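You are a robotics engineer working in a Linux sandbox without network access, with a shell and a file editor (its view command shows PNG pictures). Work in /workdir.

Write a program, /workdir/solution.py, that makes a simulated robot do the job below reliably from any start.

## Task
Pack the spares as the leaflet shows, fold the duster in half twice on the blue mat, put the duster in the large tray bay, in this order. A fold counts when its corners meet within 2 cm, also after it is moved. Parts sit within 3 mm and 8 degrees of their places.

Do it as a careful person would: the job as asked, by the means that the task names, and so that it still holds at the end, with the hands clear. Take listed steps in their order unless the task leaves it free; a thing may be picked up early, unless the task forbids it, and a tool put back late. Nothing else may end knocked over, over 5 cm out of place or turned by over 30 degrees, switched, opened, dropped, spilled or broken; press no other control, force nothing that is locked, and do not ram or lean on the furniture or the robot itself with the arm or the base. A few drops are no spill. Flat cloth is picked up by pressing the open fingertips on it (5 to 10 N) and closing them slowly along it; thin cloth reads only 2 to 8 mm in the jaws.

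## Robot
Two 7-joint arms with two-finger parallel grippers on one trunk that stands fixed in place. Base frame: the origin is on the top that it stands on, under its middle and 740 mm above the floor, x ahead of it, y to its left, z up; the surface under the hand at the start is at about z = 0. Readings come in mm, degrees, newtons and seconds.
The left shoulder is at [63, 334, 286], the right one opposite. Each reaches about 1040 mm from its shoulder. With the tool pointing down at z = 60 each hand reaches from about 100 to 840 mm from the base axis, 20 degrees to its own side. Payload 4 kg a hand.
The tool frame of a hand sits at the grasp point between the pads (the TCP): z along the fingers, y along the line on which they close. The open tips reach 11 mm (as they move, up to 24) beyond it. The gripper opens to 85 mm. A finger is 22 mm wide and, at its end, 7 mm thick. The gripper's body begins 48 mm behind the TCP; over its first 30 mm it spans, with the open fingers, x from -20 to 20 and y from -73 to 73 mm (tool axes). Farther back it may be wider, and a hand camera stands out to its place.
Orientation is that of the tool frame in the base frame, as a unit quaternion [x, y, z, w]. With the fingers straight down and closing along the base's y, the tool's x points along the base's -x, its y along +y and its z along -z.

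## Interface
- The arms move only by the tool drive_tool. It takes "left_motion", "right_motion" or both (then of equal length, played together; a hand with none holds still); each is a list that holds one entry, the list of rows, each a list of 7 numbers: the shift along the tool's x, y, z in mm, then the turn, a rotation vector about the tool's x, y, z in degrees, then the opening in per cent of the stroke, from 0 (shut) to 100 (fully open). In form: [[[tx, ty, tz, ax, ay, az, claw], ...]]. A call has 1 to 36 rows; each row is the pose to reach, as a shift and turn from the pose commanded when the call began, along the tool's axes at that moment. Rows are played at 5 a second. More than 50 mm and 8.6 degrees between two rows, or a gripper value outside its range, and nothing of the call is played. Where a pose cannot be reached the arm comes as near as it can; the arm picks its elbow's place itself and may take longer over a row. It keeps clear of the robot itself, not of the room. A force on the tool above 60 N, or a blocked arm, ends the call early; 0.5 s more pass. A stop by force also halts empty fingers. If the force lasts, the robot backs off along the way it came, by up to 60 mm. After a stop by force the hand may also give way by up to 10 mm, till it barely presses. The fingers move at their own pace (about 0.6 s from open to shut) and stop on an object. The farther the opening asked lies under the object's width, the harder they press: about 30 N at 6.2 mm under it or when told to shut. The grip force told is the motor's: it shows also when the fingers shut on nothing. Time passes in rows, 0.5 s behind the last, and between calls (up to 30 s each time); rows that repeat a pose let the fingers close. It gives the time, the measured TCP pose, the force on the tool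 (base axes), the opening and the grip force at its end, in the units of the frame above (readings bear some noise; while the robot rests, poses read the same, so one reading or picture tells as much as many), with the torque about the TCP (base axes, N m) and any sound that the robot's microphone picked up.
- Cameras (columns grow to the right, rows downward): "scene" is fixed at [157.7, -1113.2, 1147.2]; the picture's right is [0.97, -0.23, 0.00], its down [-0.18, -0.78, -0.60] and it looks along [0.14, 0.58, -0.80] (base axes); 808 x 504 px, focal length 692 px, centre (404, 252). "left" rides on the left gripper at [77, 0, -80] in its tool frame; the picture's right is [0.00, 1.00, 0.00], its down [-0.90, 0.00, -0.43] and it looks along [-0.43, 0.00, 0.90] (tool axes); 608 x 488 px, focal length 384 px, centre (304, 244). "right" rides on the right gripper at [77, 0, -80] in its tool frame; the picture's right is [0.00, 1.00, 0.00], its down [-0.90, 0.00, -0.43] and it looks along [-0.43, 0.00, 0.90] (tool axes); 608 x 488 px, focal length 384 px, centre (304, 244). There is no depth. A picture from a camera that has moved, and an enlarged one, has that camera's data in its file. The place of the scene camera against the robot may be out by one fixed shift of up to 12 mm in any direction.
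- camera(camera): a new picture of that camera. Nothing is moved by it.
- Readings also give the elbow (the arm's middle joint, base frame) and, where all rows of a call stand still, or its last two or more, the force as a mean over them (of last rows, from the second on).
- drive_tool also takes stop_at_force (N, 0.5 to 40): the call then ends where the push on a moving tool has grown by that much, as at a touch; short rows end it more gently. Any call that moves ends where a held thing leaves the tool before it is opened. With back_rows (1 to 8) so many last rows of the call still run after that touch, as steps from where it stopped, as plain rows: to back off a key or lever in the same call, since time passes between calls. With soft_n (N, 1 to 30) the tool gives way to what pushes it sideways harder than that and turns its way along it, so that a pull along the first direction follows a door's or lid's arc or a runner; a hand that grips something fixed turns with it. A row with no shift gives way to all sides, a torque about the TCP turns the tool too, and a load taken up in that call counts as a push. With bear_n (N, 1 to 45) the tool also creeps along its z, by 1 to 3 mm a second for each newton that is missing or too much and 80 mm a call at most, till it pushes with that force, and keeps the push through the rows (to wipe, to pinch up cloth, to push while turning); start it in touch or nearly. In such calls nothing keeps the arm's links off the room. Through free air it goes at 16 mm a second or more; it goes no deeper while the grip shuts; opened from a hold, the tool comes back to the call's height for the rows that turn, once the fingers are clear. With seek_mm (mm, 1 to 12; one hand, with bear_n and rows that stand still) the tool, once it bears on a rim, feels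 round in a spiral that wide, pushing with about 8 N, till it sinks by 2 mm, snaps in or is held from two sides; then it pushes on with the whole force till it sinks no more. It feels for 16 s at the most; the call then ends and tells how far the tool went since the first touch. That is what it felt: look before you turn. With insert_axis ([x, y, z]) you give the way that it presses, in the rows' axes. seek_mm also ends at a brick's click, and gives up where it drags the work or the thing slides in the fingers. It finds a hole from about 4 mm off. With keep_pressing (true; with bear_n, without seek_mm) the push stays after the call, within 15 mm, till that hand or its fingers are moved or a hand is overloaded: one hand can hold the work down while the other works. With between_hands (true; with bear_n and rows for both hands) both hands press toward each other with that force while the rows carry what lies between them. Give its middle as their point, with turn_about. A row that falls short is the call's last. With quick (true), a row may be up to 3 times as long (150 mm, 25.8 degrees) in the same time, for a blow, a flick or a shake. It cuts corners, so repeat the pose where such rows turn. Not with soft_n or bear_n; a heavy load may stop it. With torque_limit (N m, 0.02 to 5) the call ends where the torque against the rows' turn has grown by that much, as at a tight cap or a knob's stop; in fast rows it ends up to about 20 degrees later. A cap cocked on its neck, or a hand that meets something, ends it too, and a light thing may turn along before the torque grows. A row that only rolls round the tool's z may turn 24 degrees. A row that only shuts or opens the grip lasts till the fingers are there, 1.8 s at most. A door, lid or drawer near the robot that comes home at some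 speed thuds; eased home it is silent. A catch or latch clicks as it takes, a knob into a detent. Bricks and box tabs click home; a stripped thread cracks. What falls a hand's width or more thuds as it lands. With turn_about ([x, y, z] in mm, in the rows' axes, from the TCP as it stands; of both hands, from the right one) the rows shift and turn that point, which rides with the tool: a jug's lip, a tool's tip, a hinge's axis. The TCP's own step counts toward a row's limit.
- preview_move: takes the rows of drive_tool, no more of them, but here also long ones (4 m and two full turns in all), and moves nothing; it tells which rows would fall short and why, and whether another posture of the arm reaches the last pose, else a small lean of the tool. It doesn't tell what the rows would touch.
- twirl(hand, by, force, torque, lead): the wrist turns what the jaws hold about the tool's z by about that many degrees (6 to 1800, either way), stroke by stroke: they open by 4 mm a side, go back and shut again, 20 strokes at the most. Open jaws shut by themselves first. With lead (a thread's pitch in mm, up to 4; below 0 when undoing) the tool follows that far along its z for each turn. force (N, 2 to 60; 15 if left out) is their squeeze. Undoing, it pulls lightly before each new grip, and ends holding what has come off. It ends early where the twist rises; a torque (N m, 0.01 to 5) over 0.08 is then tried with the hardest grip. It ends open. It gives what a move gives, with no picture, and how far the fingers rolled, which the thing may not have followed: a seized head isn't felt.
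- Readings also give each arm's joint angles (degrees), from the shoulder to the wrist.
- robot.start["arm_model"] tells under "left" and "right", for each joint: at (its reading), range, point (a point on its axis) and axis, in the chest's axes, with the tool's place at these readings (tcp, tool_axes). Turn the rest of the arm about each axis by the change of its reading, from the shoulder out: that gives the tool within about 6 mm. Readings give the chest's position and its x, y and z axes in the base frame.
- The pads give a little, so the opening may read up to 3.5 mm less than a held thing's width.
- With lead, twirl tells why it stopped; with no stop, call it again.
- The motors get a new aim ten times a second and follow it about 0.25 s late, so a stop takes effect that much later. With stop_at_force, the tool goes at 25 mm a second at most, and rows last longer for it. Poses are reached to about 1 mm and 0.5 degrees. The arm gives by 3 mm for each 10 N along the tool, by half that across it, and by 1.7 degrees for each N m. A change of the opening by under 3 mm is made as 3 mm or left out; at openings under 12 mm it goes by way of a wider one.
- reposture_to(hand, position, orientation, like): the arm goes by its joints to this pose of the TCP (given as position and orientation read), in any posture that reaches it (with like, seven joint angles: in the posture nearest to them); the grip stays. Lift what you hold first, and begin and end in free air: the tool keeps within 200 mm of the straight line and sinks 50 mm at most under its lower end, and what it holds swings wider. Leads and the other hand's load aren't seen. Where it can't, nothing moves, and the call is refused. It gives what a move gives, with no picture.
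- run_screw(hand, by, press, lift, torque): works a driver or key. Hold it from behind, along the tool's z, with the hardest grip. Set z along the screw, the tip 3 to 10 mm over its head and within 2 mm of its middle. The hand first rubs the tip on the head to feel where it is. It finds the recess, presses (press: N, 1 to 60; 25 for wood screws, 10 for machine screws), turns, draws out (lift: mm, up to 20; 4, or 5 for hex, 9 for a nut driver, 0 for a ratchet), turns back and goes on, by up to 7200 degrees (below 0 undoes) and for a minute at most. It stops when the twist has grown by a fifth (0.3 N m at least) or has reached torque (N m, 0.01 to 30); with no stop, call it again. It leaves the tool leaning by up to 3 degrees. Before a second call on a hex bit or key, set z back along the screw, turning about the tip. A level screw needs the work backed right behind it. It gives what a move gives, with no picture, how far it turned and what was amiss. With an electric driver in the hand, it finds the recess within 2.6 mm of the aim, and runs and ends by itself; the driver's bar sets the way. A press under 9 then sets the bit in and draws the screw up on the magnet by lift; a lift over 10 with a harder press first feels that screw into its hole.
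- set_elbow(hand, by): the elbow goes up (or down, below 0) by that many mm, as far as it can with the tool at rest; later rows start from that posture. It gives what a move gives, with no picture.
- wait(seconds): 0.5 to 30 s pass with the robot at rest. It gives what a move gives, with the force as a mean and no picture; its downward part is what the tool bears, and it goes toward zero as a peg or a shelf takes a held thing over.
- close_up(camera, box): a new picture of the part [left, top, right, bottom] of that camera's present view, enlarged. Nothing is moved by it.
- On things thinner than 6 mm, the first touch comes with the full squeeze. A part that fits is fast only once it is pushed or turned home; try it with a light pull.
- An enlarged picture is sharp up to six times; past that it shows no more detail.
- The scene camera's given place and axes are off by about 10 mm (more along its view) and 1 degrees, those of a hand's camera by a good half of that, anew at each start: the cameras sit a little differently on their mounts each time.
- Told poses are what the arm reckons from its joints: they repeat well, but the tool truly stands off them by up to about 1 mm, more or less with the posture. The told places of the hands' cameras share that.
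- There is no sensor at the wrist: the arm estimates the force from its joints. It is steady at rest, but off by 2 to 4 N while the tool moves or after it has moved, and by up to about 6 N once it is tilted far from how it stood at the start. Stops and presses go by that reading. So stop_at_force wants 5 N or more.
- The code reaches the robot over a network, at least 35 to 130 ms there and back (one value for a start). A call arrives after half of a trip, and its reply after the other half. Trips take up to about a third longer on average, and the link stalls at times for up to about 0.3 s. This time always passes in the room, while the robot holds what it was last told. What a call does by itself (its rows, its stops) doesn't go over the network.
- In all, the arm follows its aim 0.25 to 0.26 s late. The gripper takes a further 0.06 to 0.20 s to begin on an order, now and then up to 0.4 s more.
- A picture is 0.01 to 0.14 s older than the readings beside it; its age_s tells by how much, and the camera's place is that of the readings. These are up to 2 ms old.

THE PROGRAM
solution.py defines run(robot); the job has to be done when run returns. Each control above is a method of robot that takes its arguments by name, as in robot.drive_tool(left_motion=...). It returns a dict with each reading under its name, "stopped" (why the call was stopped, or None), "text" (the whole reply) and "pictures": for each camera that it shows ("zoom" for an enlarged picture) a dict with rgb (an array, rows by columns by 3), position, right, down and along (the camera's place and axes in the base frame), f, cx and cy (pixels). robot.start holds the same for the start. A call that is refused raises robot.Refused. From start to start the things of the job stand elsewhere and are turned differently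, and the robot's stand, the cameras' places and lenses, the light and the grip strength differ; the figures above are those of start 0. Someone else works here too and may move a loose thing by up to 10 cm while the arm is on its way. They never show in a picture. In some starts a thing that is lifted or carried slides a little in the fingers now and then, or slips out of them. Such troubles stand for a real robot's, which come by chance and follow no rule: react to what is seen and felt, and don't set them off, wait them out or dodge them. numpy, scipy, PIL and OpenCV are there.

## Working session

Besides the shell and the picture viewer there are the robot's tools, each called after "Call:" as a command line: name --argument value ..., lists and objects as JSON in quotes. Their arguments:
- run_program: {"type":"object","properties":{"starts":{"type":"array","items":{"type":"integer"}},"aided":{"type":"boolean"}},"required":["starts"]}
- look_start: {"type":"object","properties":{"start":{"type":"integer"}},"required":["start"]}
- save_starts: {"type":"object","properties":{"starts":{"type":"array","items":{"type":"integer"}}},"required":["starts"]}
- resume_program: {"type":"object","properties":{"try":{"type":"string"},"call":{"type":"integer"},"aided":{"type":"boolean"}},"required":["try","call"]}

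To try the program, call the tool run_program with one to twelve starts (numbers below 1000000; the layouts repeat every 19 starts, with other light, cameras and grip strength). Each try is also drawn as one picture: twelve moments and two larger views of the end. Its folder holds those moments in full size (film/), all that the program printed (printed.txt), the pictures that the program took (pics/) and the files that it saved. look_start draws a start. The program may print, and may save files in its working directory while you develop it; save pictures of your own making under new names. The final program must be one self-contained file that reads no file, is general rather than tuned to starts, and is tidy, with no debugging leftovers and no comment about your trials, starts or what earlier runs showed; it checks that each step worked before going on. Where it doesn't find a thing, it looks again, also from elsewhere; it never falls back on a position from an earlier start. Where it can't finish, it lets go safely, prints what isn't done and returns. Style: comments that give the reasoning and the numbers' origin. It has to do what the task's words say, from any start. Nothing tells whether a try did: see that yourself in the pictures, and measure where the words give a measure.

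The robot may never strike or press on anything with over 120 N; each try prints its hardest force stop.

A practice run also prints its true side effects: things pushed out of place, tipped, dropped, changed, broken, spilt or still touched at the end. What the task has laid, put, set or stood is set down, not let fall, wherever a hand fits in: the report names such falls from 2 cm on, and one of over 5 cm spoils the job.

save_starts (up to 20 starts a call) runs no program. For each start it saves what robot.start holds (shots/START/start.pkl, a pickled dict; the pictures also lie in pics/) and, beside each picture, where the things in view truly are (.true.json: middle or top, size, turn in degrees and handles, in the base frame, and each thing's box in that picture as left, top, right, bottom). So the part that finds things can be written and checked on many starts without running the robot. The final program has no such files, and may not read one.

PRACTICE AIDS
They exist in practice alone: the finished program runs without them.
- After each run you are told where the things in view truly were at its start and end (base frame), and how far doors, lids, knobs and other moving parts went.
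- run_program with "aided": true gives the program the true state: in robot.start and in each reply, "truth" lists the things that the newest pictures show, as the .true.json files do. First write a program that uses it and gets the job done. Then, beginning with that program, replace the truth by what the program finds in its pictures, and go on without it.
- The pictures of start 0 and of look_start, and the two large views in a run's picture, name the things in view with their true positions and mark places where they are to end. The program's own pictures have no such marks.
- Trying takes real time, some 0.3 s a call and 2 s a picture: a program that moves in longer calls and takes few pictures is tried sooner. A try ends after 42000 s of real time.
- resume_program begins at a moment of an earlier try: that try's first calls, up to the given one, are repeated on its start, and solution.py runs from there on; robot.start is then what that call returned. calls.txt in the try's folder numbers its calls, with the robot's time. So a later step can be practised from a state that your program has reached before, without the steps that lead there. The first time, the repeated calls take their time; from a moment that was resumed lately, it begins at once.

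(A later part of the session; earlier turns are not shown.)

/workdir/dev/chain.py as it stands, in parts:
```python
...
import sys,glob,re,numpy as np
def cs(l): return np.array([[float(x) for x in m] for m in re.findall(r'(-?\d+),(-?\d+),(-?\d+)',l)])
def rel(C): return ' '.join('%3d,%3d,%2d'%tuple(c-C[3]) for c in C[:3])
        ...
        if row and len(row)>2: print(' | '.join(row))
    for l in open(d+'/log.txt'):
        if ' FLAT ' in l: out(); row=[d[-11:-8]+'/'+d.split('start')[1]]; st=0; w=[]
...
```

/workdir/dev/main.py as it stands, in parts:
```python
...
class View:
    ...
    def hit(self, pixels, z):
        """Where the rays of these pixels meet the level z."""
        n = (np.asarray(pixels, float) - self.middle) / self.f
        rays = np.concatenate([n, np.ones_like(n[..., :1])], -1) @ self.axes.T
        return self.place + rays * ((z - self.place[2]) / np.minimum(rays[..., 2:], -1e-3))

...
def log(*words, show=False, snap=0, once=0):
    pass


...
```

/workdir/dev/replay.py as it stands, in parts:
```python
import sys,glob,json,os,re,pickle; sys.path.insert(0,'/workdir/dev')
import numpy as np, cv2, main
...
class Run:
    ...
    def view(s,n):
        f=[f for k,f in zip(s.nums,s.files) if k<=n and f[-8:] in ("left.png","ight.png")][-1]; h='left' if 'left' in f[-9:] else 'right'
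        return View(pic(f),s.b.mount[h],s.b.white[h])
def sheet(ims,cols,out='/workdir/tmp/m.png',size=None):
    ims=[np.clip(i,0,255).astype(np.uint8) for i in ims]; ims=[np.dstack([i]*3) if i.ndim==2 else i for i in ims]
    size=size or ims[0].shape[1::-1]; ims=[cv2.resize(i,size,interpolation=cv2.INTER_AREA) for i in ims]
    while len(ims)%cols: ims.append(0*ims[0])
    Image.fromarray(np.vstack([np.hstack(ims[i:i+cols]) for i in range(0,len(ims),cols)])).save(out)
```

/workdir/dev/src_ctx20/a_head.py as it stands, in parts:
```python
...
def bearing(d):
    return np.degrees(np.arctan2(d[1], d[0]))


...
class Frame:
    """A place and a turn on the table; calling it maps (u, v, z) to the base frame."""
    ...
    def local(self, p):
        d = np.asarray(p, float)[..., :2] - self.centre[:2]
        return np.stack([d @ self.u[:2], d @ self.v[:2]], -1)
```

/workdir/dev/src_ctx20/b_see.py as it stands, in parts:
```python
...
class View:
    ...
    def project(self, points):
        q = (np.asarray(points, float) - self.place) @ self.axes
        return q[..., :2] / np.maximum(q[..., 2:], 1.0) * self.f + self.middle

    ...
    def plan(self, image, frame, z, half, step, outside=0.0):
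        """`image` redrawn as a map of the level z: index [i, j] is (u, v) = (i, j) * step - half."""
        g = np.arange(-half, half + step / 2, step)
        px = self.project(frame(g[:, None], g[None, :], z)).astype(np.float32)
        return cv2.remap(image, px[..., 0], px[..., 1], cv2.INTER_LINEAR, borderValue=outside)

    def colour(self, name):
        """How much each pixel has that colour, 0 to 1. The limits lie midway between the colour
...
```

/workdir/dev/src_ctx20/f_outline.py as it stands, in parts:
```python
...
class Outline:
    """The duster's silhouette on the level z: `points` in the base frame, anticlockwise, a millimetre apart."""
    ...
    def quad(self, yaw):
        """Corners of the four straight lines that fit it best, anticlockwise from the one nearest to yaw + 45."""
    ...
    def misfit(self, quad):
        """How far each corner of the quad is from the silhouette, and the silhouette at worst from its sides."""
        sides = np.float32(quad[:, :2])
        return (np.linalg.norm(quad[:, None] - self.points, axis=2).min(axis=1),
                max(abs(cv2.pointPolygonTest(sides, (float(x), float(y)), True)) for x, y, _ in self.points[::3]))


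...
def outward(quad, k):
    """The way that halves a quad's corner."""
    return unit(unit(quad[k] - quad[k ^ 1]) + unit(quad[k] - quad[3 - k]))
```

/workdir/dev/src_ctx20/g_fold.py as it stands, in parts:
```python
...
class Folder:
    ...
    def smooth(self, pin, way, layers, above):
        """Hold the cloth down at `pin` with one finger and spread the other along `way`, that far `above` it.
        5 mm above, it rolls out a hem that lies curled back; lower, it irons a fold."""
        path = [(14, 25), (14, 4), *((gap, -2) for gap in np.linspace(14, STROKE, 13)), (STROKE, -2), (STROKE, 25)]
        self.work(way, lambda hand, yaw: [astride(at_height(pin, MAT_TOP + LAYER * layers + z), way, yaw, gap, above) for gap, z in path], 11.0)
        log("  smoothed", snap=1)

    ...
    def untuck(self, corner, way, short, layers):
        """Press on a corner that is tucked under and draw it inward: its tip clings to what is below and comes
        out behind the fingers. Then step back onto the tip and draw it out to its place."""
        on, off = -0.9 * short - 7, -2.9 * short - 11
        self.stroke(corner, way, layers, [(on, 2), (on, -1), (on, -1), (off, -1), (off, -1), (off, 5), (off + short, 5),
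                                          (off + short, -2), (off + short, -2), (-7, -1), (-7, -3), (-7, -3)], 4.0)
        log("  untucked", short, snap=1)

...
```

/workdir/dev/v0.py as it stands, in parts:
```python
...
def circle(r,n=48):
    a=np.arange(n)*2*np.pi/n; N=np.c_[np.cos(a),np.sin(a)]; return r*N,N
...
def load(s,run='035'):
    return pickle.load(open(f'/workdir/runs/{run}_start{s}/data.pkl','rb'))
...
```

View /workdir/tmp/m.png

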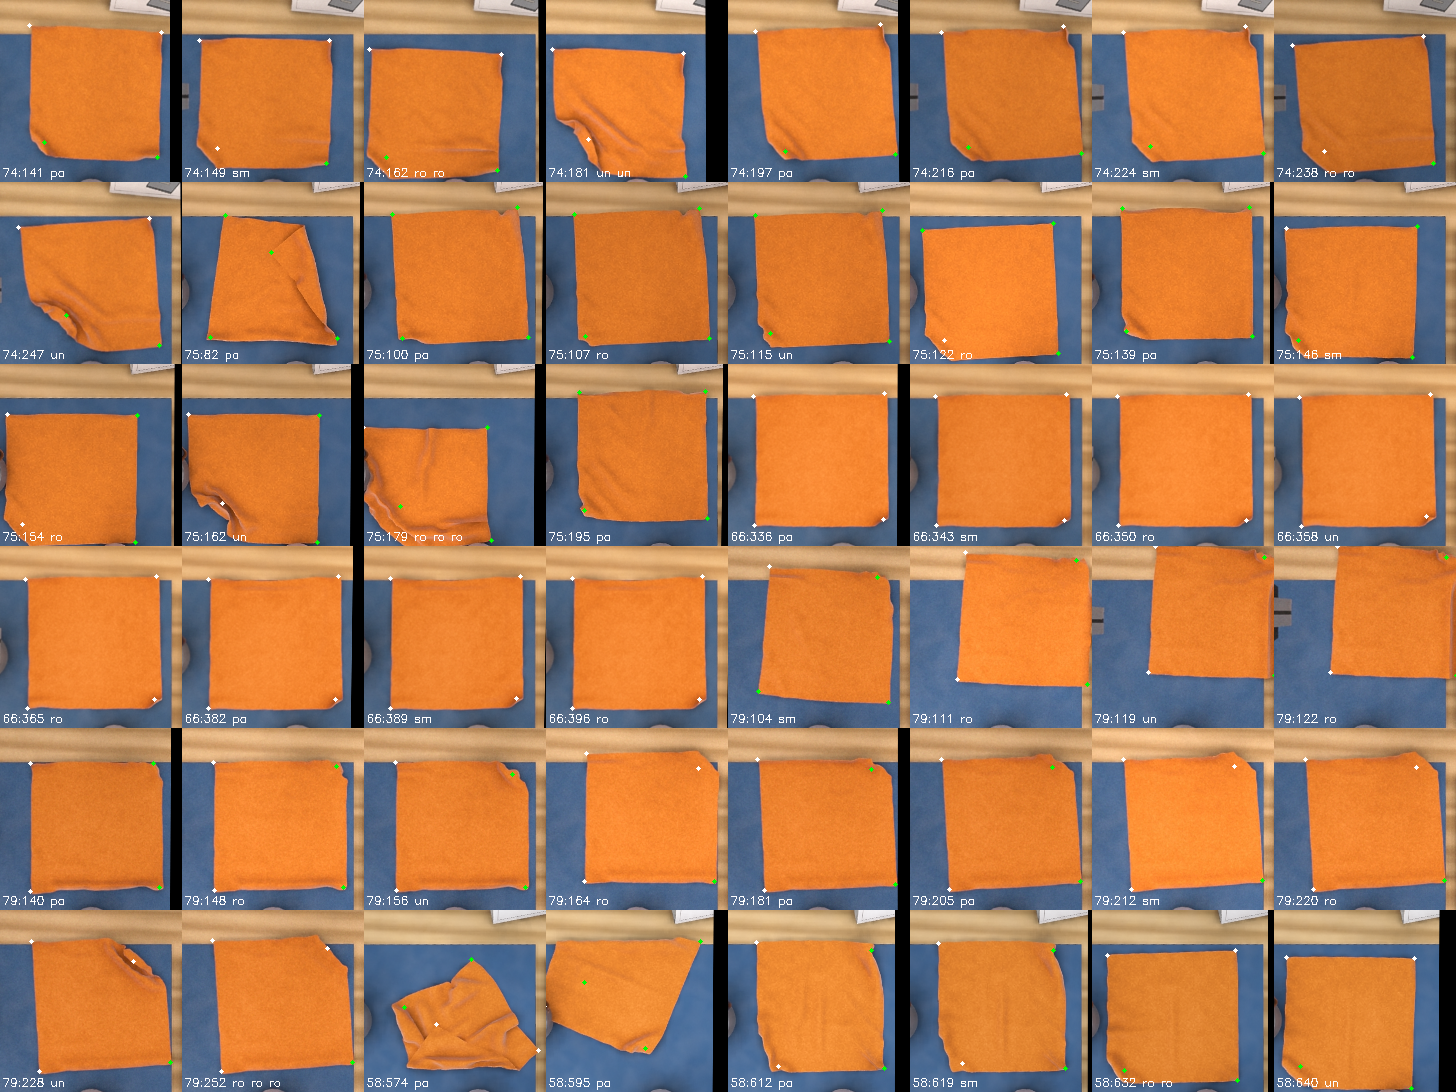

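```bash
cd /workdir; cat > dev/mends.py <<'E'
"""each mend with the corner's state before and after"""
import sys; sys.path.insert(0,'/workdir/dev')
from replay import *
from multiprocessing import Pool
def one(d):
    out=[]
    try: R=Run(os.path.basename(d))
    except Exception as e: return out
    mat=R.b.mat; prev=None; what=[]; last=0; C=None; hist=[]
    for l in open(d+'/log.txt'):
        if l[0]!='[': continue
        n=int(l[1:l.index(']')]); w=l.split()
        if len(w)<2: continue
        if w[1]=='truth': C=np.array([[float(x) for x in m] for m in re.findall(r'(-?\d+),(-?\d+),(-?\d+)',l)])
        if w[1] in('rolled','untucked','smoothed','pair','drag','FLAT'): what.append(w[1])
        if w[1]=='flat?' and n!=last:
            last=n; cur=None
            if float(w[2])>.86 and C is not None and len(C)==4:
                v=R.view(n); o=Outline(v,5)
                if o.area:
                    q=o.quad(mat.yaw); s,_=o.misfit(q); ql=mat.local(q); idx=[np.linalg.norm(C[:,:2]-p,axis=1).argmin() for p in ql]
                    cur=dict(n=n,q=q,s=s,idx=idx,C=C,d=[np.linalg.norm(C[i,:2]-p) for i,p in zip(idx,ql)],mid=C[:,:2].mean(0))
            if 'pair' in what or 'drag' in what or 'FLAT' in what: h0=hist; hist=[]
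            if prev and cur and len(set(what))==1 and len(set(cur['idx']))==4:
                for k in range(4):
                    i=prev['idx'][k]; j=cur['idx'].index(i); c=prev['C'][i]
                    out.append(dict(run=os.path.basename(d),n=prev['n'],k=k,act=what[0],s0=prev['s'][k],d0=prev['d'][k],z0=c[2]+3*(abs(c[:2]).max()>192),s1=cur['s'][j],d1=cur['d'][j],z1=C[i,2],
                        moved=np.median(np.linalg.norm(C[:,:2]-prev['C'][:,:2],axis=1)),hist=''.join(h[0] for h in hist),q=prev['q'],c=c))
            if what and what[0] not in('pair','drag','FLAT'): hist=hist+[what[0]]
            prev=cur; what=[]
    return out
if __name__=='__main__':
    ds=[d for d in sorted(glob.glob('/workdir/runs/1[789]?_start*')) if int(os.path.basename(d)[:3])>=175 and os.path.exists(d+'/log.txt')]
    rows=sum(Pool(6).map(one,ds),[]); pickle.dump(rows,open('/workdir/tmp/mends.pkl','wb')); print(len(rows))
E
nproc; time python3 dev/mends.py; cat > dev/mends2.py <<'E'
import pickle,numpy as np,collections
rows=pickle.load(open('/workdir/tmp/mends.pkl','rb'))
def kind(r):
    if r['z0']>=12: return 'stand'
    if r['d0']<r['s0']+4: return 'pulled'
    return 'tuck' if r['z0']<5.5 else 'ear'
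if __name__=='__main__':
    T=collections.defaultdict(list)
    for r in rows:
        if r['s0']>={'rolled':8.5,'untucked':9,'smoothed':15}.get(r['act'],9): T[(kind(r),r['act'],'big' if r['s0']>22 else 'mid' if r['s0']>14 else 'small')].append(r)
    for k in sorted(T):
        v=T[k]; print('%-30s n%3d fixed %3d better %3d worse %3d  d0 %4.0f d1 %4.0f moved>8 %d'%(k,len(v),sum(r['s1']<8.5 for r in v),sum(r['d1']<r['d0']-5 for r in v),sum(r['d1']>r['d0']+5 for r in v),np.mean([r['d0'] for r in v]),np.mean([r['d1'] for r in v]),sum(r['moved']>8 for r in v)))
E
python3 dev/mends2.py
```

```text
2
1620
('ear', 'pair', 'big')         n  8 fixed   0 better   7 worse   0  d0   50 d1   31 moved>8 8
('ear', 'pair', 'mid')         n  2 fixed   0 better   1 worse   0  d0   29 d1   27 moved>8 2
('ear', 'pair', 'small')       n  1 fixed   1 better   0 worse   0  d0   16 d1   12 moved>8 1
('ear', 'rolled', 'big')       n 15 fixed   0 better   2 worse   5  d0   49 d1   53 moved>8 6
('ear', 'rolled', 'mid')       n  9 fixed   0 better   0 worse   2  d0   34 d1   40 moved>8 3
('ear', 'rolled', 'small')     n  3 fixed   1 better   0 worse   0  d0   18 d1   15 moved>8 1
('ear', 'smoothed', 'big')     n  5 fixed   0 better   3 worse   0  d0   52 d1   44 moved>8 1
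('ear', 'smoothed', 'mid')     n  5 fixed   0 better   0 worse   1  d0   33 d1   35 moved>8 2
('ear', 'untucked', 'big')     n 11 fixed   0 better   6 worse   2  d0   51 d1   46 moved>8 6
('ear', 'untucked', 'mid')     n  2 fixed   1 better   2 worse   0  d0   34 d1    9 moved>8 1
('ear', 'untucked', 'small')   n  1 fixed   0 better   0 worse   1  d0   23 d1   34 moved>8 0
('pulled', 'pair', 'big')      n  2 fixed   0 better   1 worse   0  d0   35 d1   27 moved>8 2
('pulled', 'pair', 'mid')      n  4 fixed   3 better   3 worse   0  d0   14 d1    6 moved>8 4
('pulled', 'pair', 'small')    n 18 fixed  13 better   8 worse   1  d0   11 d1    7 moved>8 18
('pulled', 'rolled', 'big')    n  5 fixed   2 better   4 worse   0  d0   28 d1   14 moved>8 3
('pulled', 'rolled', 'mid')    n 10 fixed   2 better   2 worse   1  d0   13 d1   12 moved>8 2
('pulled', 'rolled', 'small')  n 60 fixed  42 better  14 worse   4  d0    9 d1    7 moved>8 10
('pulled', 'smoothed', 'big')  n  1 fixed   0 better   1 worse   0  d0   22 d1   11 moved>8 1
('pulled', 'smoothed', 'mid')  n 10 fixed   2 better   2 worse   2  d0   15 d1   16 moved>8 5
('pulled', 'untucked', 'big')  n  1 fixed   0 better   0 worse   1  d0   28 d1   34 moved>8 1
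('pulled', 'untucked', 'mid')  n  5 fixed   2 better   2 worse   0  d0   14 d1   12 moved>8 1
('pulled', 'untucked', 'small') n 14 fixed   7 better   2 worse   2  d0    9 d1   11 moved>8 7
('stand', 'pair', 'big')       n  5 fixed   1 better   3 worse   0  d0   41 d1   26 moved>8 5
('stand', 'pair', 'mid')       n 14 fixed   2 better   4 worse   0  d0   26 d1   22 moved>8 12
('stand', 'pair', 'small')     n  7 fixed   2 better   1 worse   0  d0   18 d1   16 moved>8 6
('stand', 'rolled', 'big')     n  9 fixed   2 better   4 worse   2  d0   40 d1   30 moved>8 4
('stand', 'rolled', 'mid')     n 21 fixed   5 better   6 worse   1  d0   27 d1   22 moved>8 6
('stand', 'rolled', 'small')   n 47 fixed  36 better  35 worse   0  d0   17 d1    9 moved>8 10
('stand', 'smoothed', 'big')   n  4 fixed   0 better   1 worse   0  d0   38 d1   30 moved>8 1
('stand', 'smoothed', 'mid')   n 14 fixed   3 better   8 worse   0  d0   29 d1   20 moved>8 3
('stand', 'untucked', 'big')   n  1 fixed   0 better   0 worse   0  d0   37 d1   35 moved>8 0
('stand', 'untucked', 'mid')   n  9 fixed   1 better   2 worse   3  d0   28 d1   29 moved>8 2
('stand', 'untucked', 'small') n  7 fixed   0 better   0 worse   2  d0   16 d1   21 moved>8 0
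('tuck', 'pair', 'big')        n  6 fixed   0 better   3 worse   2  d0   52 d1   42 moved>8 4
('tuck', 'pair', 'mid')        n  4 fixed   0 better   3 worse   1  d0   27 d1   23 moved>8 4
('tuck', 'pair', 'small')      n  8 fixed   2 better   4 worse   2  d0   18 d1   16 moved>8 8
('tuck', 'rolled', 'big')      n 12 fixed   0 better   1 worse  10  d0   44 d1   56 moved>8 8
('tuck', 'rolled', 'mid')      n 11 fixed   0 better   0 worse   2  d0   29 d1   32 moved>8 2
('tuck', 'rolled', 'small')    n 21 fixed   3 better   3 worse   2  d0   20 d1   19 moved>8 5
('tuck', 'smoothed', 'big')    n  7 fixed   0 better   0 worse   4  d0   41 d1   49 moved>8 4
('tuck', 'smoothed', 'mid')    n  8 fixed   0 better   2 worse   3  d0   27 d1   31 moved>8 5
('tuck', 'untucked', 'big')    n  4 fixed   2 better   3 worse   1  d0   57 d1   40 moved>8 3
('tuck', 'untucked', 'mid')    n 13 fixed   3 better   5 worse   4  d0   30 d1   30 moved>8 4
('tuck', 'untucked', 'small')  n 11 fixed   6 better   5 worse   3  d0   20 d1   18 moved>8 1
real	0m50.687s
user	1m20.508s
sys	0m11.676s
```

```bash
cd /workdir; cat > dev/mends3.py <<'E'
import sys; sys.path.insert(0,'/workdir/dev')
from replay import *
from mends2 import rows,kind
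seen=set(); L=[]; Rs={}
for r in rows:
    if r['s0']>=9 and r['hist']=='' and (r['run'],r['n'],r['k']) not in seen and r['act']!='pair':
        seen.add((r['run'],r['n'],r['k'])); L.append(r)
L.sort(key=lambda r:(kind(r),r['s0'])); ims=[]
import collections; print(collections.Counter((kind(r),'big' if r['s0']>22 else 'mid' if r['s0']>14 else 'small') for r in L))
print(collections.Counter((kind(r),r['k']) for r in L))
for r in L:
    if r['s0']<11.5 and kind(r) in('pulled','stand'): continue
    R=Rs.get(r['run']) or Rs.setdefault(r['run'],Run(r['run'])); v=R.view(r['n']); q=r['q']; w=outward(q,r['k'])
    F=Frame(q[r['k']]-40*w,bearing(w)+135); im=np.ascontiguousarray(v.plan(v.rgb,F,5,45,.75).astype(np.uint8))
    p=v.hit(v.project(R.b.mat(*r['c'])),5); y,x=(F.local(p)+45)/.75; cv2.circle(im,(int(x),int(y)),1,(0,255,0),-1)
    cv2.putText(im,f"{kind(r)[:2]} k{r['k']} s{r['s0']:.0f} d{r['d0']:.0f} z{r['z0']:.0f}",(1,116),0,.33,(255,255,255)); cv2.putText(im,f"{r['run'][:3]}/{r['run'].split('t')[-1]}:{r['n']}",(30,104),0,.33,(255,255,255)); ims.append(im)
print(len(ims)); sheet(ims[:96],12)
E
python3 dev/mends3.py
```

```text
Counter({('pulled', 'small'): 38, ('stand', 'small'): 31, ('stand', 'mid'): 20, ('tuck', 'small'): 15, ('pulled', 'mid'): 14, ('tuck', 'mid'): 11, ('tuck', 'big'): 8, ('ear', 'mid'): 6, ('stand', 'big'): 6, ('ear', 'big'): 5, ('ear', 'small'): 3, ('pulled', 'big'): 1})
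Counter({('stand', 1): 20, ('pulled', 0): 17, ('stand', 3): 17, ('pulled', 2): 15, ('tuck', 2): 15, ('stand', 2): 12, ('pulled', 3): 11, ('pulled', 1): 10, ('tuck', 0): 9, ('stand', 0): 8, ('tuck', 1): 6, ('ear', 2): 5, ('ear', 0): 4, ('tuck', 3): 4, ('ear', 1): 3, ('ear', 3): 2})
108
```

View /workdir/tmp/m.png

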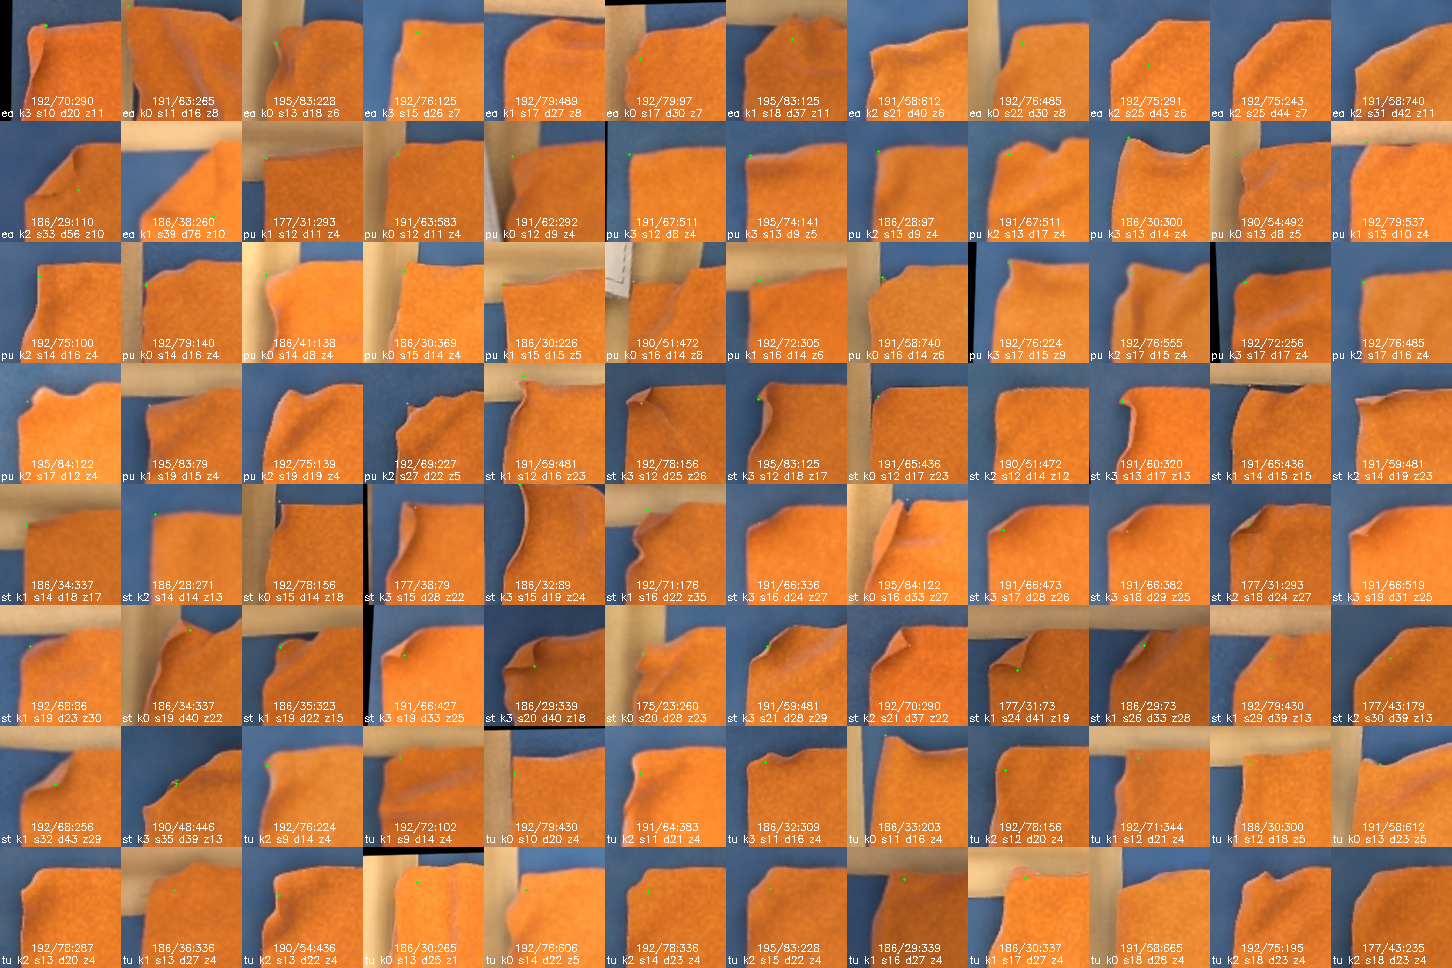

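```bash
cd /workdir; sed -n 1,75p dev/src/b_see.py; cat > dev/mends4.py <<'E'
import sys; sys.path.insert(0,'/workdir/dev')
from replay import *
from mends2 import rows,kind
seen=set(); L=[]; Rs={}
for r in rows:
    if r['s0']>=9 and (r['run'],r['n'],r['k']) not in seen:
        seen.add((r['run'],r['n'],r['k'])); L.append(r)
for r in L:
    R=Rs.get(r['run']) or Rs.setdefault(r['run'],Run(r['run'])); v=R.view(r['n']); q=r['q']; w=outward(q,r['k'])
    F=Frame(q[r['k']],bearing(w)-45)
    r['pl']={k:v.plan(im,F,5,70,1.0) for k,im in dict(cover=v.colour('orange'),light=v.light,rg=v.rg,bg=v.bg,rgb=v.rgb).items()}
pickle.dump(L,open('/workdir/tmp/crops.pkl','wb')); print(len(L))
E
python3 dev/mends4.py
```

```text
# --------------------------------------------------------------------------- pictures

def soft(margin, width):
    return np.clip(0.5 + margin / width, 0, 1).astype(np.float32)


class View:
    """A hand camera's picture with its corrected pose and white-balanced colour ratios."""

    def __init__(self, picture, mount=np.zeros(6), white=np.ones(3)):
        self.rgb = np.asarray(picture["rgb"], np.float32)
        self.f = picture["f"]
        self.middle = np.array([picture["cx"], picture["cy"]]) - 0.5
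        axes = np.array([picture[k] for k in ("right", "down", "along")], float).T
        self.told = np.array(picture["position"], float), Rotation.from_matrix(axes).as_matrix()
        self.set_mount(mount)
        self.set_white(white)

    def set_mount(self, mount):
        place, axes = self.told
        self.place = place + axes @ mount[:3]
        self.axes = axes @ Rotation.from_rotvec(mount[3:], degrees=True).as_matrix()

    def set_white(self, white):
        # Log ratios don't change with exposure or shade; the 6 counts tame the grain in the dark.
        logs = np.log(cv2.GaussianBlur(self.rgb, (0, 0), 0.7) / np.float32(white) + 6)
        self.rg, self.bg = logs[..., 0] - logs[..., 1], logs[..., 2] - logs[..., 1]
        self.light = logs[..., 1]
        self.maps = {}

    def project(self, points):
        q = (np.asarray(points, float) - self.place) @ self.axes
        return q[..., :2] / np.maximum(q[..., 2:], 1.0) * self.f + self.middle

    def hit(self, pixels, z):
        """Where the rays of these pixels meet the level z."""
        n = (np.asarray(pixels, float) - self.middle) / self.f
        rays = np.concatenate([n, np.ones_like(n[..., :1])], -1) @ self.axes.T
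        return self.place + rays * ((z - self.place[2]) / np.minimum(rays[..., 2:], -1e-3))

    def plan(self, image, frame, z, half, step, outside=0.0):
        """`image` redrawn as a map of the level z: index [i, j] is (u, v) = (i, j) * step - half."""
        g = np.arange(-half, half + step / 2, step)
        px = self.project(frame(g[:, None], g[None, :], z)).astype(np.float32)
        return cv2.remap(image, px[..., 0], px[..., 1], cv2.INTER_LINEAR, borderValue=outside)

    def colour(self, name):
        """How much each pixel has that colour, 0 to 1. The limits lie midway between the colour
        and what surrounds it: wood has rg 0.23 and bg -0.39, the tray 0 and 0, the mat -0.28 and 0.24."""
        if name not in self.maps:
            rg, bg = self.rg, self.bg
            rule = {
                "red": lambda: soft(rg - 0.6, 0.4) * soft(bg + 0.55, 0.15),
                "green": lambda: soft(-0.22 - rg, 0.4) * soft(-0.18 - bg, 0.15),
                "blue": lambda: soft(bg - 0.3, 0.35),
                "yellow": lambda: soft(-0.74 - bg, 0.45) * soft(0.36 - rg, 0.1),
                "amber": lambda: soft(rg - bg - 0.95, 0.4) * soft(0.56 - rg, 0.1) * soft(rg - 0.2, 0.1),
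                "brass": lambda: soft(rg - 0.11, 0.08) * soft(0.52 - rg, 0.1) * soft(-0.58 - bg, 0.25),
                "copper": lambda: soft(rg - 0.5, 0.2) * soft(-0.5 - bg, 0.3),
                "brown": lambda: soft(rg - 0.17, 0.25) * soft(-0.3 - self.shade(), 0.2),
                "black": lambda: soft(-0.8 - self.shade(), 0.3) * soft(0.22 - abs(rg - 0.03), 0.12) * soft(0.3 - abs(bg), 0.15),
                # Steel and white plastic: the tray, which sets the white balance, is 0.12 bluer than they are.
                "plain": lambda: np.maximum(self.colour("bright") * soft(rg - bg - 0.01, 0.04), soft(0.5 - rg + bg, 0.15)
                                            * soft(cv2.GaussianBlur(rg - bg, (0, 0), 1.5) - 0.06, 0.06) * soft(self.shade() + 1, 0.3)),
                "white": lambda: self.pale(0.19) * soft(self.shade() + 0.14, 0.15),
                "bright": lambda: self.pale(0.19) * soft(self.shade() - 0.1, 0.1),
                "wood": lambda: soft(0.11 - abs(rg - 0.24), 0.04) * soft(0.16 - abs(bg + 0.42), 0.06),
                "mat": lambda: soft(bg - rg - 0.1, 0.5),
                "orange": lambda: soft(rg - 0.42, 0.2) * soft(rg - bg - 0.7, 0.2),   # the duster has rg 0.6, bg -1
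            }
            self.maps[name] = rule[name]()
        return self.maps[name]

439
```

```bash
cd /workdir; cat > dev/mends5.py <<'E'
import sys; sys.path.insert(0,'/workdir/dev')
from replay import *
L=pickle.load(open('/workdir/tmp/crops.pkl','rb'))
def lab(r):
    if r['z0']>=14: return 'up'
    return 'pulled' if r['d0']<r['s0']+4 else 'tuck'
g=np.arange(-70,71); U,V=np.meshgrid(g,g,indexing='ij')
def feats(r):
    p=r['pl']; cover=np.uint8(p['cover']>.5); out={}
    near=np.hypot(U,V)<2*r['s0']+10
    for e in (5,7):
        inner=np.float32(cv2.erode(cover,cv2.getStructuringElement(cv2.MORPH_ELLIPSE,(e,e))))
        nb=lambda im,s: cv2.GaussianBlur(im*inner,(0,0),s)/(cv2.GaussianBlur(inner,(0,0),s)+1e-6)
        m=near&(inner>0)
        for nm,im in (('R',p['light']+p['rg']),('L',p['light']+p['rg']/2),('G',p['light']),('S',p['rg']-p['bg'])):
            d=nb(im,3.5)-nb(im,.8); out[f'{nm}dog{e}']=np.sort(d[m])[-8:].mean() if m.sum()>8 else 0
            gr=np.hypot(*np.gradient(nb(im,1.0))); out[f'{nm}gr{e}']=np.sort(gr[m])[-10:].mean() if m.sum()>8 else 0
    return out
X=[feats(r) for r in L]; y=np.array([lab(r) for r in L]); s=np.array([r['s0'] for r in L])
for lo,hi in((9,14),(14,50)):
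    sel=(s>=lo)&(s<hi); print(lo,hi,{k:int((y[sel]==k).sum()) for k in set(y)})
    for k in X[0]:
        f=np.array([x[k] for x in X]); a,b=f[sel&(y=='up')],f[sel&(y=='tuck')]
        print(' ',k,'auc %.2f'%(a[:,None]>b).mean(),np.round(np.percentile(a,[10,25,50,90])*1000),np.round(np.percentile(b,[10,50,75,90])*1000))
E
python3 dev/mends5.py
```

```text
9 14 {np.str_('pulled'): 97, np.str_('up'): 52, np.str_('tuck'): 52}
  Rdog5 auc 0.89 [40. 52. 64. 93.] [17. 28. 37. 55.]
  Rgr5 auc 0.87 [23. 29. 35. 55.] [10. 16. 21. 38.]
  Ldog5 auc 0.89 [40. 50. 65. 98.] [17. 27. 33. 59.]
  Lgr5 auc 0.86 [24. 30. 38. 69.] [12. 16. 21. 38.]
  Gdog5 auc 0.88 [ 43.  53.  67. 105.] [23. 30. 35. 67.]
  Ggr5 auc 0.85 [26. 34. 43. 87.] [15. 19. 25. 43.]
  Sdog5 auc 0.88 [171. 206. 234. 300.] [ 93. 152. 178. 221.]
  Sgr5 auc 0.87 [ 85. 102. 114. 169.] [ 43.  72.  85. 114.]
  Rdog7 auc 0.90 [36. 52. 60. 93.] [13. 23. 31. 53.]
  Rgr7 auc 0.87 [22. 28. 33. 51.] [ 9. 13. 19. 34.]
  Ldog7 auc 0.88 [ 38.  50.  62. 102.] [16. 26. 33. 58.]
  Lgr7 auc 0.86 [23. 27. 36. 63.] [11. 15. 20. 37.]
  Gdog7 auc 0.88 [ 41.  51.  69. 113.] [21. 30. 35. 64.]
  Ggr7 auc 0.85 [25. 30. 40. 76.] [14. 19. 24. 40.]
  Sdog7 auc 0.88 [144. 166. 209. 306.] [ 55.  93. 139. 205.]
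  Sgr7 auc 0.87 [ 72.  81. 102. 159.] [ 30.  46.  62. 102.]
14 50 {np.str_('pulled'): 41, np.str_('up'): 66, np.str_('tuck'): 130}
  Rdog5 auc 0.90 [ 54.  60.  69. 107.] [24. 36. 47. 62.]
  Rgr5 auc 0.88 [28. 32. 37. 67.] [13. 20. 26. 37.]
  Ldog5 auc 0.91 [ 54.  61.  73. 119.] [24. 34. 43. 57.]
  Lgr5 auc 0.88 [29. 33. 45. 88.] [15. 22. 28. 43.]
  Gdog5 auc 0.90 [ 53.  63.  82. 136.] [27. 37. 47. 58.]
  Ggr5 auc 0.87 [ 31.  37.  57. 109.] [18. 26. 33. 50.]
  Sdog5 auc 0.86 [200. 218. 245. 302.] [143. 182. 208. 235.]
  Sgr5 auc 0.85 [ 95. 103. 119. 170.] [ 67.  86. 100. 112.]
  Rdog7 auc 0.92 [ 50.  60.  69. 100.] [19. 30. 38. 50.]
  Rgr7 auc 0.88 [27. 28. 35. 65.] [11. 18. 23. 37.]
  Ldog7 auc 0.92 [ 50.  61.  77. 119.] [21. 32. 40. 53.]
  Lgr7 auc 0.87 [28. 32. 40. 85.] [14. 21. 27. 42.]
  Gdog7 auc 0.91 [ 52.  65.  85. 137.] [26. 37. 46. 58.]
  Ggr7 auc 0.86 [ 31.  36.  45. 104.] [18. 25. 32. 48.]
  Sdog7 auc 0.84 [151. 173. 203. 274.] [ 73. 131. 170. 198.]
  Sgr7 auc 0.84 [ 72.  84.  96. 156.] [39. 62. 82. 97.]
```

```bash
cd /workdir; cat > dev/mends6.py <<'E'
import pickle,numpy as np,collections
rows=pickle.load(open('/workdir/tmp/mends.pkl','rb'))
def lab(r):
    if r['z0']>=14: return 'up'
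    return 'pulled' if r['d0']<r['s0']+4 else 'tuck'
E=[]; cur={}
for r in rows:
    key=(r['run'],r['k'])
    if r['hist']=='':
        cur[key]=None
        if r['s0']>=13.5 and r['act']!='pair': cur[key]=[f"{lab(r):6} k{r['k']} {r['run'][:3]}/{r['run'][9:]}:{r['n']} {r['s0']:.0f}/{r['d0']:.0f}/{r['z0']:.0f}"]; E.append(cur[key])
    if cur.get(key): cur[key].append(f"{r['act'][0]}{'*' if r['moved']>8 and r['act']!='pair' else ''} {r['s1']:.0f}/{r['d1']:.0f}/{r['z1']:.0f}")
for e in sorted(E):
    if not e[0].startswith('pulled'): print('  '.join(e))
E
python3 dev/mends6.py
```

```text
tuck   k0 191/58:665 18/28/4  s* 13/12/5  r* 6/5/4  u* 6/4/4
tuck   k0 192/76:424 18/28/4  s 17/27/6  r 16/24/5  u* 12/19/1  r 13/19/1
tuck   k0 192/76:485 22/30/8  s 20/28/5  r 22/30/4  u 29/42/7  r 27/41/8
tuck   k0 192/76:555 19/25/4  s* 19/34/8  r 21/37/8  u* 11/15/1  r 12/16/1
tuck   k0 192/76:606 14/22/5  r 14/22/5  u 8/4/1
tuck   k0 192/79:205 27/49/4  s 24/49/6  r 25/51/6  u 17/33/11  r 42/44/10
tuck   k0 192/79:97 17/30/7  s 18/32/4  r* 15/32/1  u* 14/28/1  r 16/30/1
tuck   k1 186/29:339 16/27/4  s* 25/46/7  r 28/53/7  u* 24/41/5
tuck   k1 186/30:337 17/27/4  s* 9/18/1
tuck   k1 186/38:260 39/76/10  s 39/62/18  r 6/11/23  u 7/13/23  r 6/12/23
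tuck   k1 192/79:430 29/39/13  s 22/34/8  r 23/35/6  u* 25/34/8  r* 28/31/9
tuck   k1 192/79:489 17/27/8  s* 23/27/11  r 25/28/10  u* 22/34/5  r 22/35/5
tuck   k1 195/83:125 18/37/11  s* 23/38/9  r* 25/34/8  u 30/37/6  r* 32/38/7
tuck   k2 177/43:123 23/31/4  r* 28/34/10  u* 37/45/10  r* 48/57/12
tuck   k2 177/43:179 30/39/13  r* 37/48/10  u* 17/28/11
tuck   k2 177/43:235 18/23/4  r 20/31/7  u 3/2/4
tuck   k2 186/29:110 33/56/10  s 28/42/12  r 26/37/27  u 24/35/25  r 23/33/27
tuck   k2 190/54:492 26/39/4  s* 31/57/7  r 37/57/7  u 27/48/4  r* 35/64/4
tuck   k2 191/58:612 21/40/6  s 24/50/8  r* 27/44/4  u* 33/59/5  r 39/69/4
tuck   k2 191/58:665 24/37/4  s* 24/47/8  r* 37/70/4  u* 25/41/11
tuck   k2 191/58:740 31/42/11  s* 24/30/4  r 22/35/4  u* 41/54/11  r 45/63/8
tuck   k2 192/75:195 18/23/4  s* 27/51/10  r 37/69/7  u* 38/73/7  r 39/73/7
tuck   k2 192/75:243 25/44/7  s 24/45/4  r* 35/63/8  u* 26/53/10  r 31/57/8
tuck   k2 192/75:291 25/43/6  s 24/44/5  r 28/51/4  u 5/3/4
tuck   k2 192/78:336 14/23/4  r 13/22/4  u 4/4/4
tuck   k2 192/79:275 28/39/5  s 25/37/12  r 22/32/26  u* 25/41/6  r 20/32/14
tuck   k2 195/74:141 27/42/4  s* 31/57/6  r* 36/61/4  u* 5/55/14
tuck   k2 195/74:216 29/45/4  s 27/46/4  r* 34/63/8  u 25/48/4  r* 32/72/11
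tuck   k2 195/83:228 15/22/4  r* 15/23/4  u 5/4/4  r 5/4/4
tuck   k3 190/48:446 35/39/13  s 34/37/11
tuck   k3 192/71:344 26/34/4  s* 20/48/8  r* 16/49/4  u 21/47/11  r 20/48/11
tuck   k3 192/71:402 21/31/4  s 18/34/4  r 18/37/4  u 20/39/4  r 20/39/5
tuck   k3 192/76:125 15/26/7  r 18/28/4  u 37/49/4  r 24/35/4
tuck   k3 192/76:173 19/28/5  s 18/28/4  r 15/25/4  u 17/26/4  r 16/24/4
up     k0 175/23:260 20/28/23  r 5/5/11
up     k0 186/34:337 19/40/22  s 11/26/22  r 5/12/14
up     k0 192/78:156 15/14/18  r* 8/10/15
up     k0 195/84:122 16/33/27  s* 6/9/21  r* 6/9/22  u 6/10/21  r* 3/8/21
up     k1 177/31:73 24/41/19  r 8/15/26
up     k1 186/29:73 26/33/28  s* 33/34/13  r* 47/55/2
up     k1 186/34:337 14/18/17  s 14/17/14  r 4/6/10
up     k1 186/35:323 19/22/15  s* 10/11/8  r* 15/18/16  u 7/11/13
up     k1 191/65:436 14/15/15  r 10/6/4  u 6/7/4
up     k1 192/68:256 32/43/29  s 9/14/28  r 3/8/21  u 3/7/21
up     k1 192/68:86 19/23/30  s 8/14/26
up     k1 192/71:176 16/22/35  s 2/5/16
up     k2 177/31:293 18/24/27  r* 7/8/21
up     k2 191/59:481 14/19/23  s 14/19/23  r* 5/9/20  u 8/12/20  r* 5/10/18
up     k2 192/70:290 21/37/22  s 14/21/25  r 9/15/23  u 10/16/21  r 10/17/23
up     k3 177/38:79 15/28/22  r 5/7/13
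up     k3 186/29:339 20/40/18  s* 14/25/17  r 7/13/23  u* 8/13/24
up     k3 186/32:89 15/19/24  s 9/14/17  r 6/13/14
up     k3 191/59:481 21/28/29  s 11/15/27  r* 13/15/17  u 16/17/20  r* 17/19/29
up     k3 191/66:336 16/24/27  s 16/24/27  r 15/23/27  u 17/29/16  r 18/28/25
up     k3 191/66:382 18/29/25  s 18/27/25  r 19/28/26  u 19/30/15  r 20/32/25
up     k3 191/66:427 19/33/25  s 20/32/25  r* 19/29/25  u 18/30/15  r 19/27/26
up     k3 191/66:473 17/28/26  s 19/28/26  r* 22/36/21  u 19/29/14  r 20/29/25
up     k3 191/66:519 19/31/25  s 20/30/25  r 20/30/26  u 19/30/15  r 21/33/25
```

```bash
cd /workdir; cat >> dev/mends5.py <<'E'
print('blunt')
def blunt(r,rad):
    c=np.argwhere(r['pl']['cover']>.5)-70.; c=c[np.hypot(*c.T)<r['s0']+rad]
    return (c.max(0).sum()-c.sum(1).max())/1.414 if len(c) else 0
for lo,hi in((9,14),(14,50)):
  sel=(s>=lo)&(s<hi)
  for rad in(15,22,30):
    f=np.array([blunt(r,rad) for r in L]); a,b=f[sel&(y=='tuck')],f[sel&(y=='pulled')]
    print(lo,rad,'auc %.2f'%(a[:,None]>b).mean(),np.percentile(a,[10,25,50,90]),np.percentile(b,[10,50,75,90]))
E
python3 dev/mends5.py | tail -7
```

```text
blunt
9 15 auc 0.68 [ 2.2  4.1  7.1 10.6] [1.4 4.2 5.7 8.1]
9 22 auc 0.67 [ 2.9  4.8  7.4 11.3] [1.4 5.  7.1 9.2]
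9 30 auc 0.67 [ 3.5  5.5  8.8 12. ] [2.1 5.7 7.8 9.9]
14 15 auc 0.80 [ 7.  13.4 19.8 30.4] [ 2.8  7.8 12.7 21.9]
14 22 auc 0.81 [ 9.2 15.6 21.2 34.7] [ 3.5  8.5 14.9 24.8]
14 30 auc 0.82 [11.2 16.4 23.3 36.1] [ 4.2  9.9 14.9 24.8]
```

```bash
cd /workdir; grep -B8 -A14 "!! short" runs/195_start69/log.txt | cut -c1-230 | head -50; grep -B6 -A3 "singly" runs/195_start72/log.txt | cut -c1-250; grep -A6 FLAT runs/195_start70/log.txt | cut -c1-200;  grep -A4 FLAT runs/191_start64/log.txt | cut -c1-200 | head -6
```

```text
[94]  pair 2.58 0.85 0.87 0 0 [-72.1 -46. ] [139.  -55.7] 129 136 34
[102]   !! stopped in row 6 (right hand): the held thing left the tool; the commanded pose is now the measured one
[103]   pinched ('l', 28, 6.3) ('r', 29, 2.1)
[106]   held 2.1 2.1
[112]  truth 152,-89,4 167,161,13 -99,179,20 -114,-80,20 |370 0.93
[112]  flat? 0.96 [267.1 264.7 275.6 253.9] [2.4 7.2 4.2 1.3] 8.66
[113]   ?? cannot fall short: row 4 (row 4: the arm would meet the robot's body; short by 4.0 mm and 0.0 degrees; no clear posture reaches the last pose from here; it does with t
[117]   !! left hand out of reach, approached as far as the arm can: row 3 (row 3: the arm would meet the robot's body; short by 4.0 mm and 0.0 degrees)
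[117]   !! short ('l', [4.0, 3.0, -24.0])
[118]   !! left hand out of reach, approached as far as the arm can: row 1 (row 1: the arm would meet the robot's body; short by 30.0 mm and 0.0 degrees)
[118]   !! short ('l', [-104.0, -102.0, -67.0])
[119]   untucked 17.09 153,-104,4 167,161,13 -99,179,20 -111,-80,21 |379
[120]   !! left hand out of reach, approached as far as the arm can: row 1 (row 1: the arm would meet the robot's body; short by 39.0 mm and 1.0 degrees)
[120]   !! short ('l', [29.0, -204.0, -412.0])
[121]  truth 153,-104,4 167,161,13 -99,179,20 -111,-80,21 |379 0.94
[122]   !! left hand out of reach, approached as far as the arm can: row 1 (row 1: the arm would meet the robot's body; short by 44.0 mm and 1.0 degrees)
[122]   !! short ('l', [20.0, -73.0, -432.0])
[123]  truth 153,-104,4 167,161,13 -99,179,20 -111,-80,21 |379 0.94
[123]  flat? 0.07 [ 83.8 106.4  63.8  74.8] [ 7.9  2.4 17.2  0.2] 27.62
[124]   ?? cannot fall short: row 1, 2, 3 (row 1: the arm would meet the robot's body; short by 46.0 mm and 22.0 degrees; another posture of the arm reaches the last pose)
[125]   ?? cannot fall short: row 1, 2, 3 (row 1: the arm would meet the robot's body; short by 43.0 mm and 22.0 degrees; another posture of the arm reaches the last pose)
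[126]   !! left hand out of reach, approached as far as the arm can: row 1 (row 1: the arm would meet the robot's body; short by 43.0 mm and 0.0 degrees)
[126]   !! short ('l', [-52.0, -425.0, -297.0])
[128]  drag right [120.7 -20.9] 90.55
[132]   pinched ('r', 31, 2.1)
[141]  truth 184,117,6 13,153,8 -38,192,17 2,90,5 |235 0.29
[141]  flat? 0.28 [274.8 161.  112.1 122.1] [ 7.1 40.6  8.3  7.8] 22.24
[142]  pair 1.34 0.57 0.26 0 0 [-29.6  94.7] [163.3 107.2] 134 117 0
[150]   pinched ('l', 31, 2.4) ('r', 27, 4.8)
[152]   taut 198.64 stop 2.62
[154]   held 2.4 3.3
[159]  truth 138,216,9 111,35,5 -83,42,4 -77,119,11 |281 0.54
[159]  flat? 0.55 [226.6 195.4 209.4 174.5] [11.4  7.  25.3  0.4] 29.31
[165]  truth 138,216,9 111,35,5 -83,42,4 -77,119,11 |281 0.54
[166]  pair 1.35 0.79 0.16 0 0 [-81.3 197. ] [138.1 217.7] 145 126 0
[174]   pinched ('l', 30, 2.4) ('r', 27, 2.4)
[177]   held 2.4 2.4
[109]   !! right hand out of reach, approached as far as the arm can: row 2 (row 2: the arm would meet the robot's body; short by 4.0 mm and 0.0 degrees)
[110]   !! right F [-0.8 -1.4 14.7]
[110]   pinched ('l', 28, 2.6) ('r', 30, 2.6)
[112]   !! left hand out of reach, approached as far as the arm can: row 10 (row 10: the arm would meet the other arm; short by 13.0 mm and 0.0 degrees) right hand out of reach, approached as far as the arm can: row 10 (row 10: the arm would meet the
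[113]   !! left hand out of reach, approached as far as the arm can: row 1 (row 1: the arm would meet the other arm; short by 8.0 mm and 0.0 degrees)
[113]   !! short ('l', [-189.0, -187.0, 259.0]) ('r', [-184.0, -183.0, 247.0])
[113]   singly left 2.6
[115]   !! stopped in row 1 (left hand): the arm was blocked (arm near the other arm); the commanded pose is now the measured one
[117]   !! left hand out of reach, approached as far as the arm can: row 2 (row 2: the arm would meet the other arm; short by 15.0 mm and 0.0 degrees)
[117]   !! short ('l', [-219.0, 44.0, -62.0])
[80]  FLAT 178 145,-70,21 154,190,4 -120,191,4 -119,-71,5 |378
[88]   pinched ('l', 28, 2.0) ('r', 31, 0.0)
[93]  truth 158,166,4 145,-59,22 -123,-63,4 -117,174,4 |363 0.88
[93]  measure [275.3 249.6 269.8 241. ] [3.3 8.  9.7 6.7] 8.62 True 145,-59,22 158,166,4 -117,174,4 -123,-63,4 |363
[93]  REDO 207
[435]  FLAT 696 147,-80,4 160,194,12 -105,203,17 -120,-61,7 |380
[441]   pinched ('l', 28, 4.9) ('r', 30, 0.0)
[446]  truth -111,186,17 160,193,11 145,-79,4 -121,-44,6 |369 0.93
[446]  measure [270.7 241.1 273.7 282.1] [4.8 7.1 3.8 7.3] 5.24 True 145,-79,4 160,193,11 -111,186,17 -121,-44,6 |369
[446]  REDO 725
--
```

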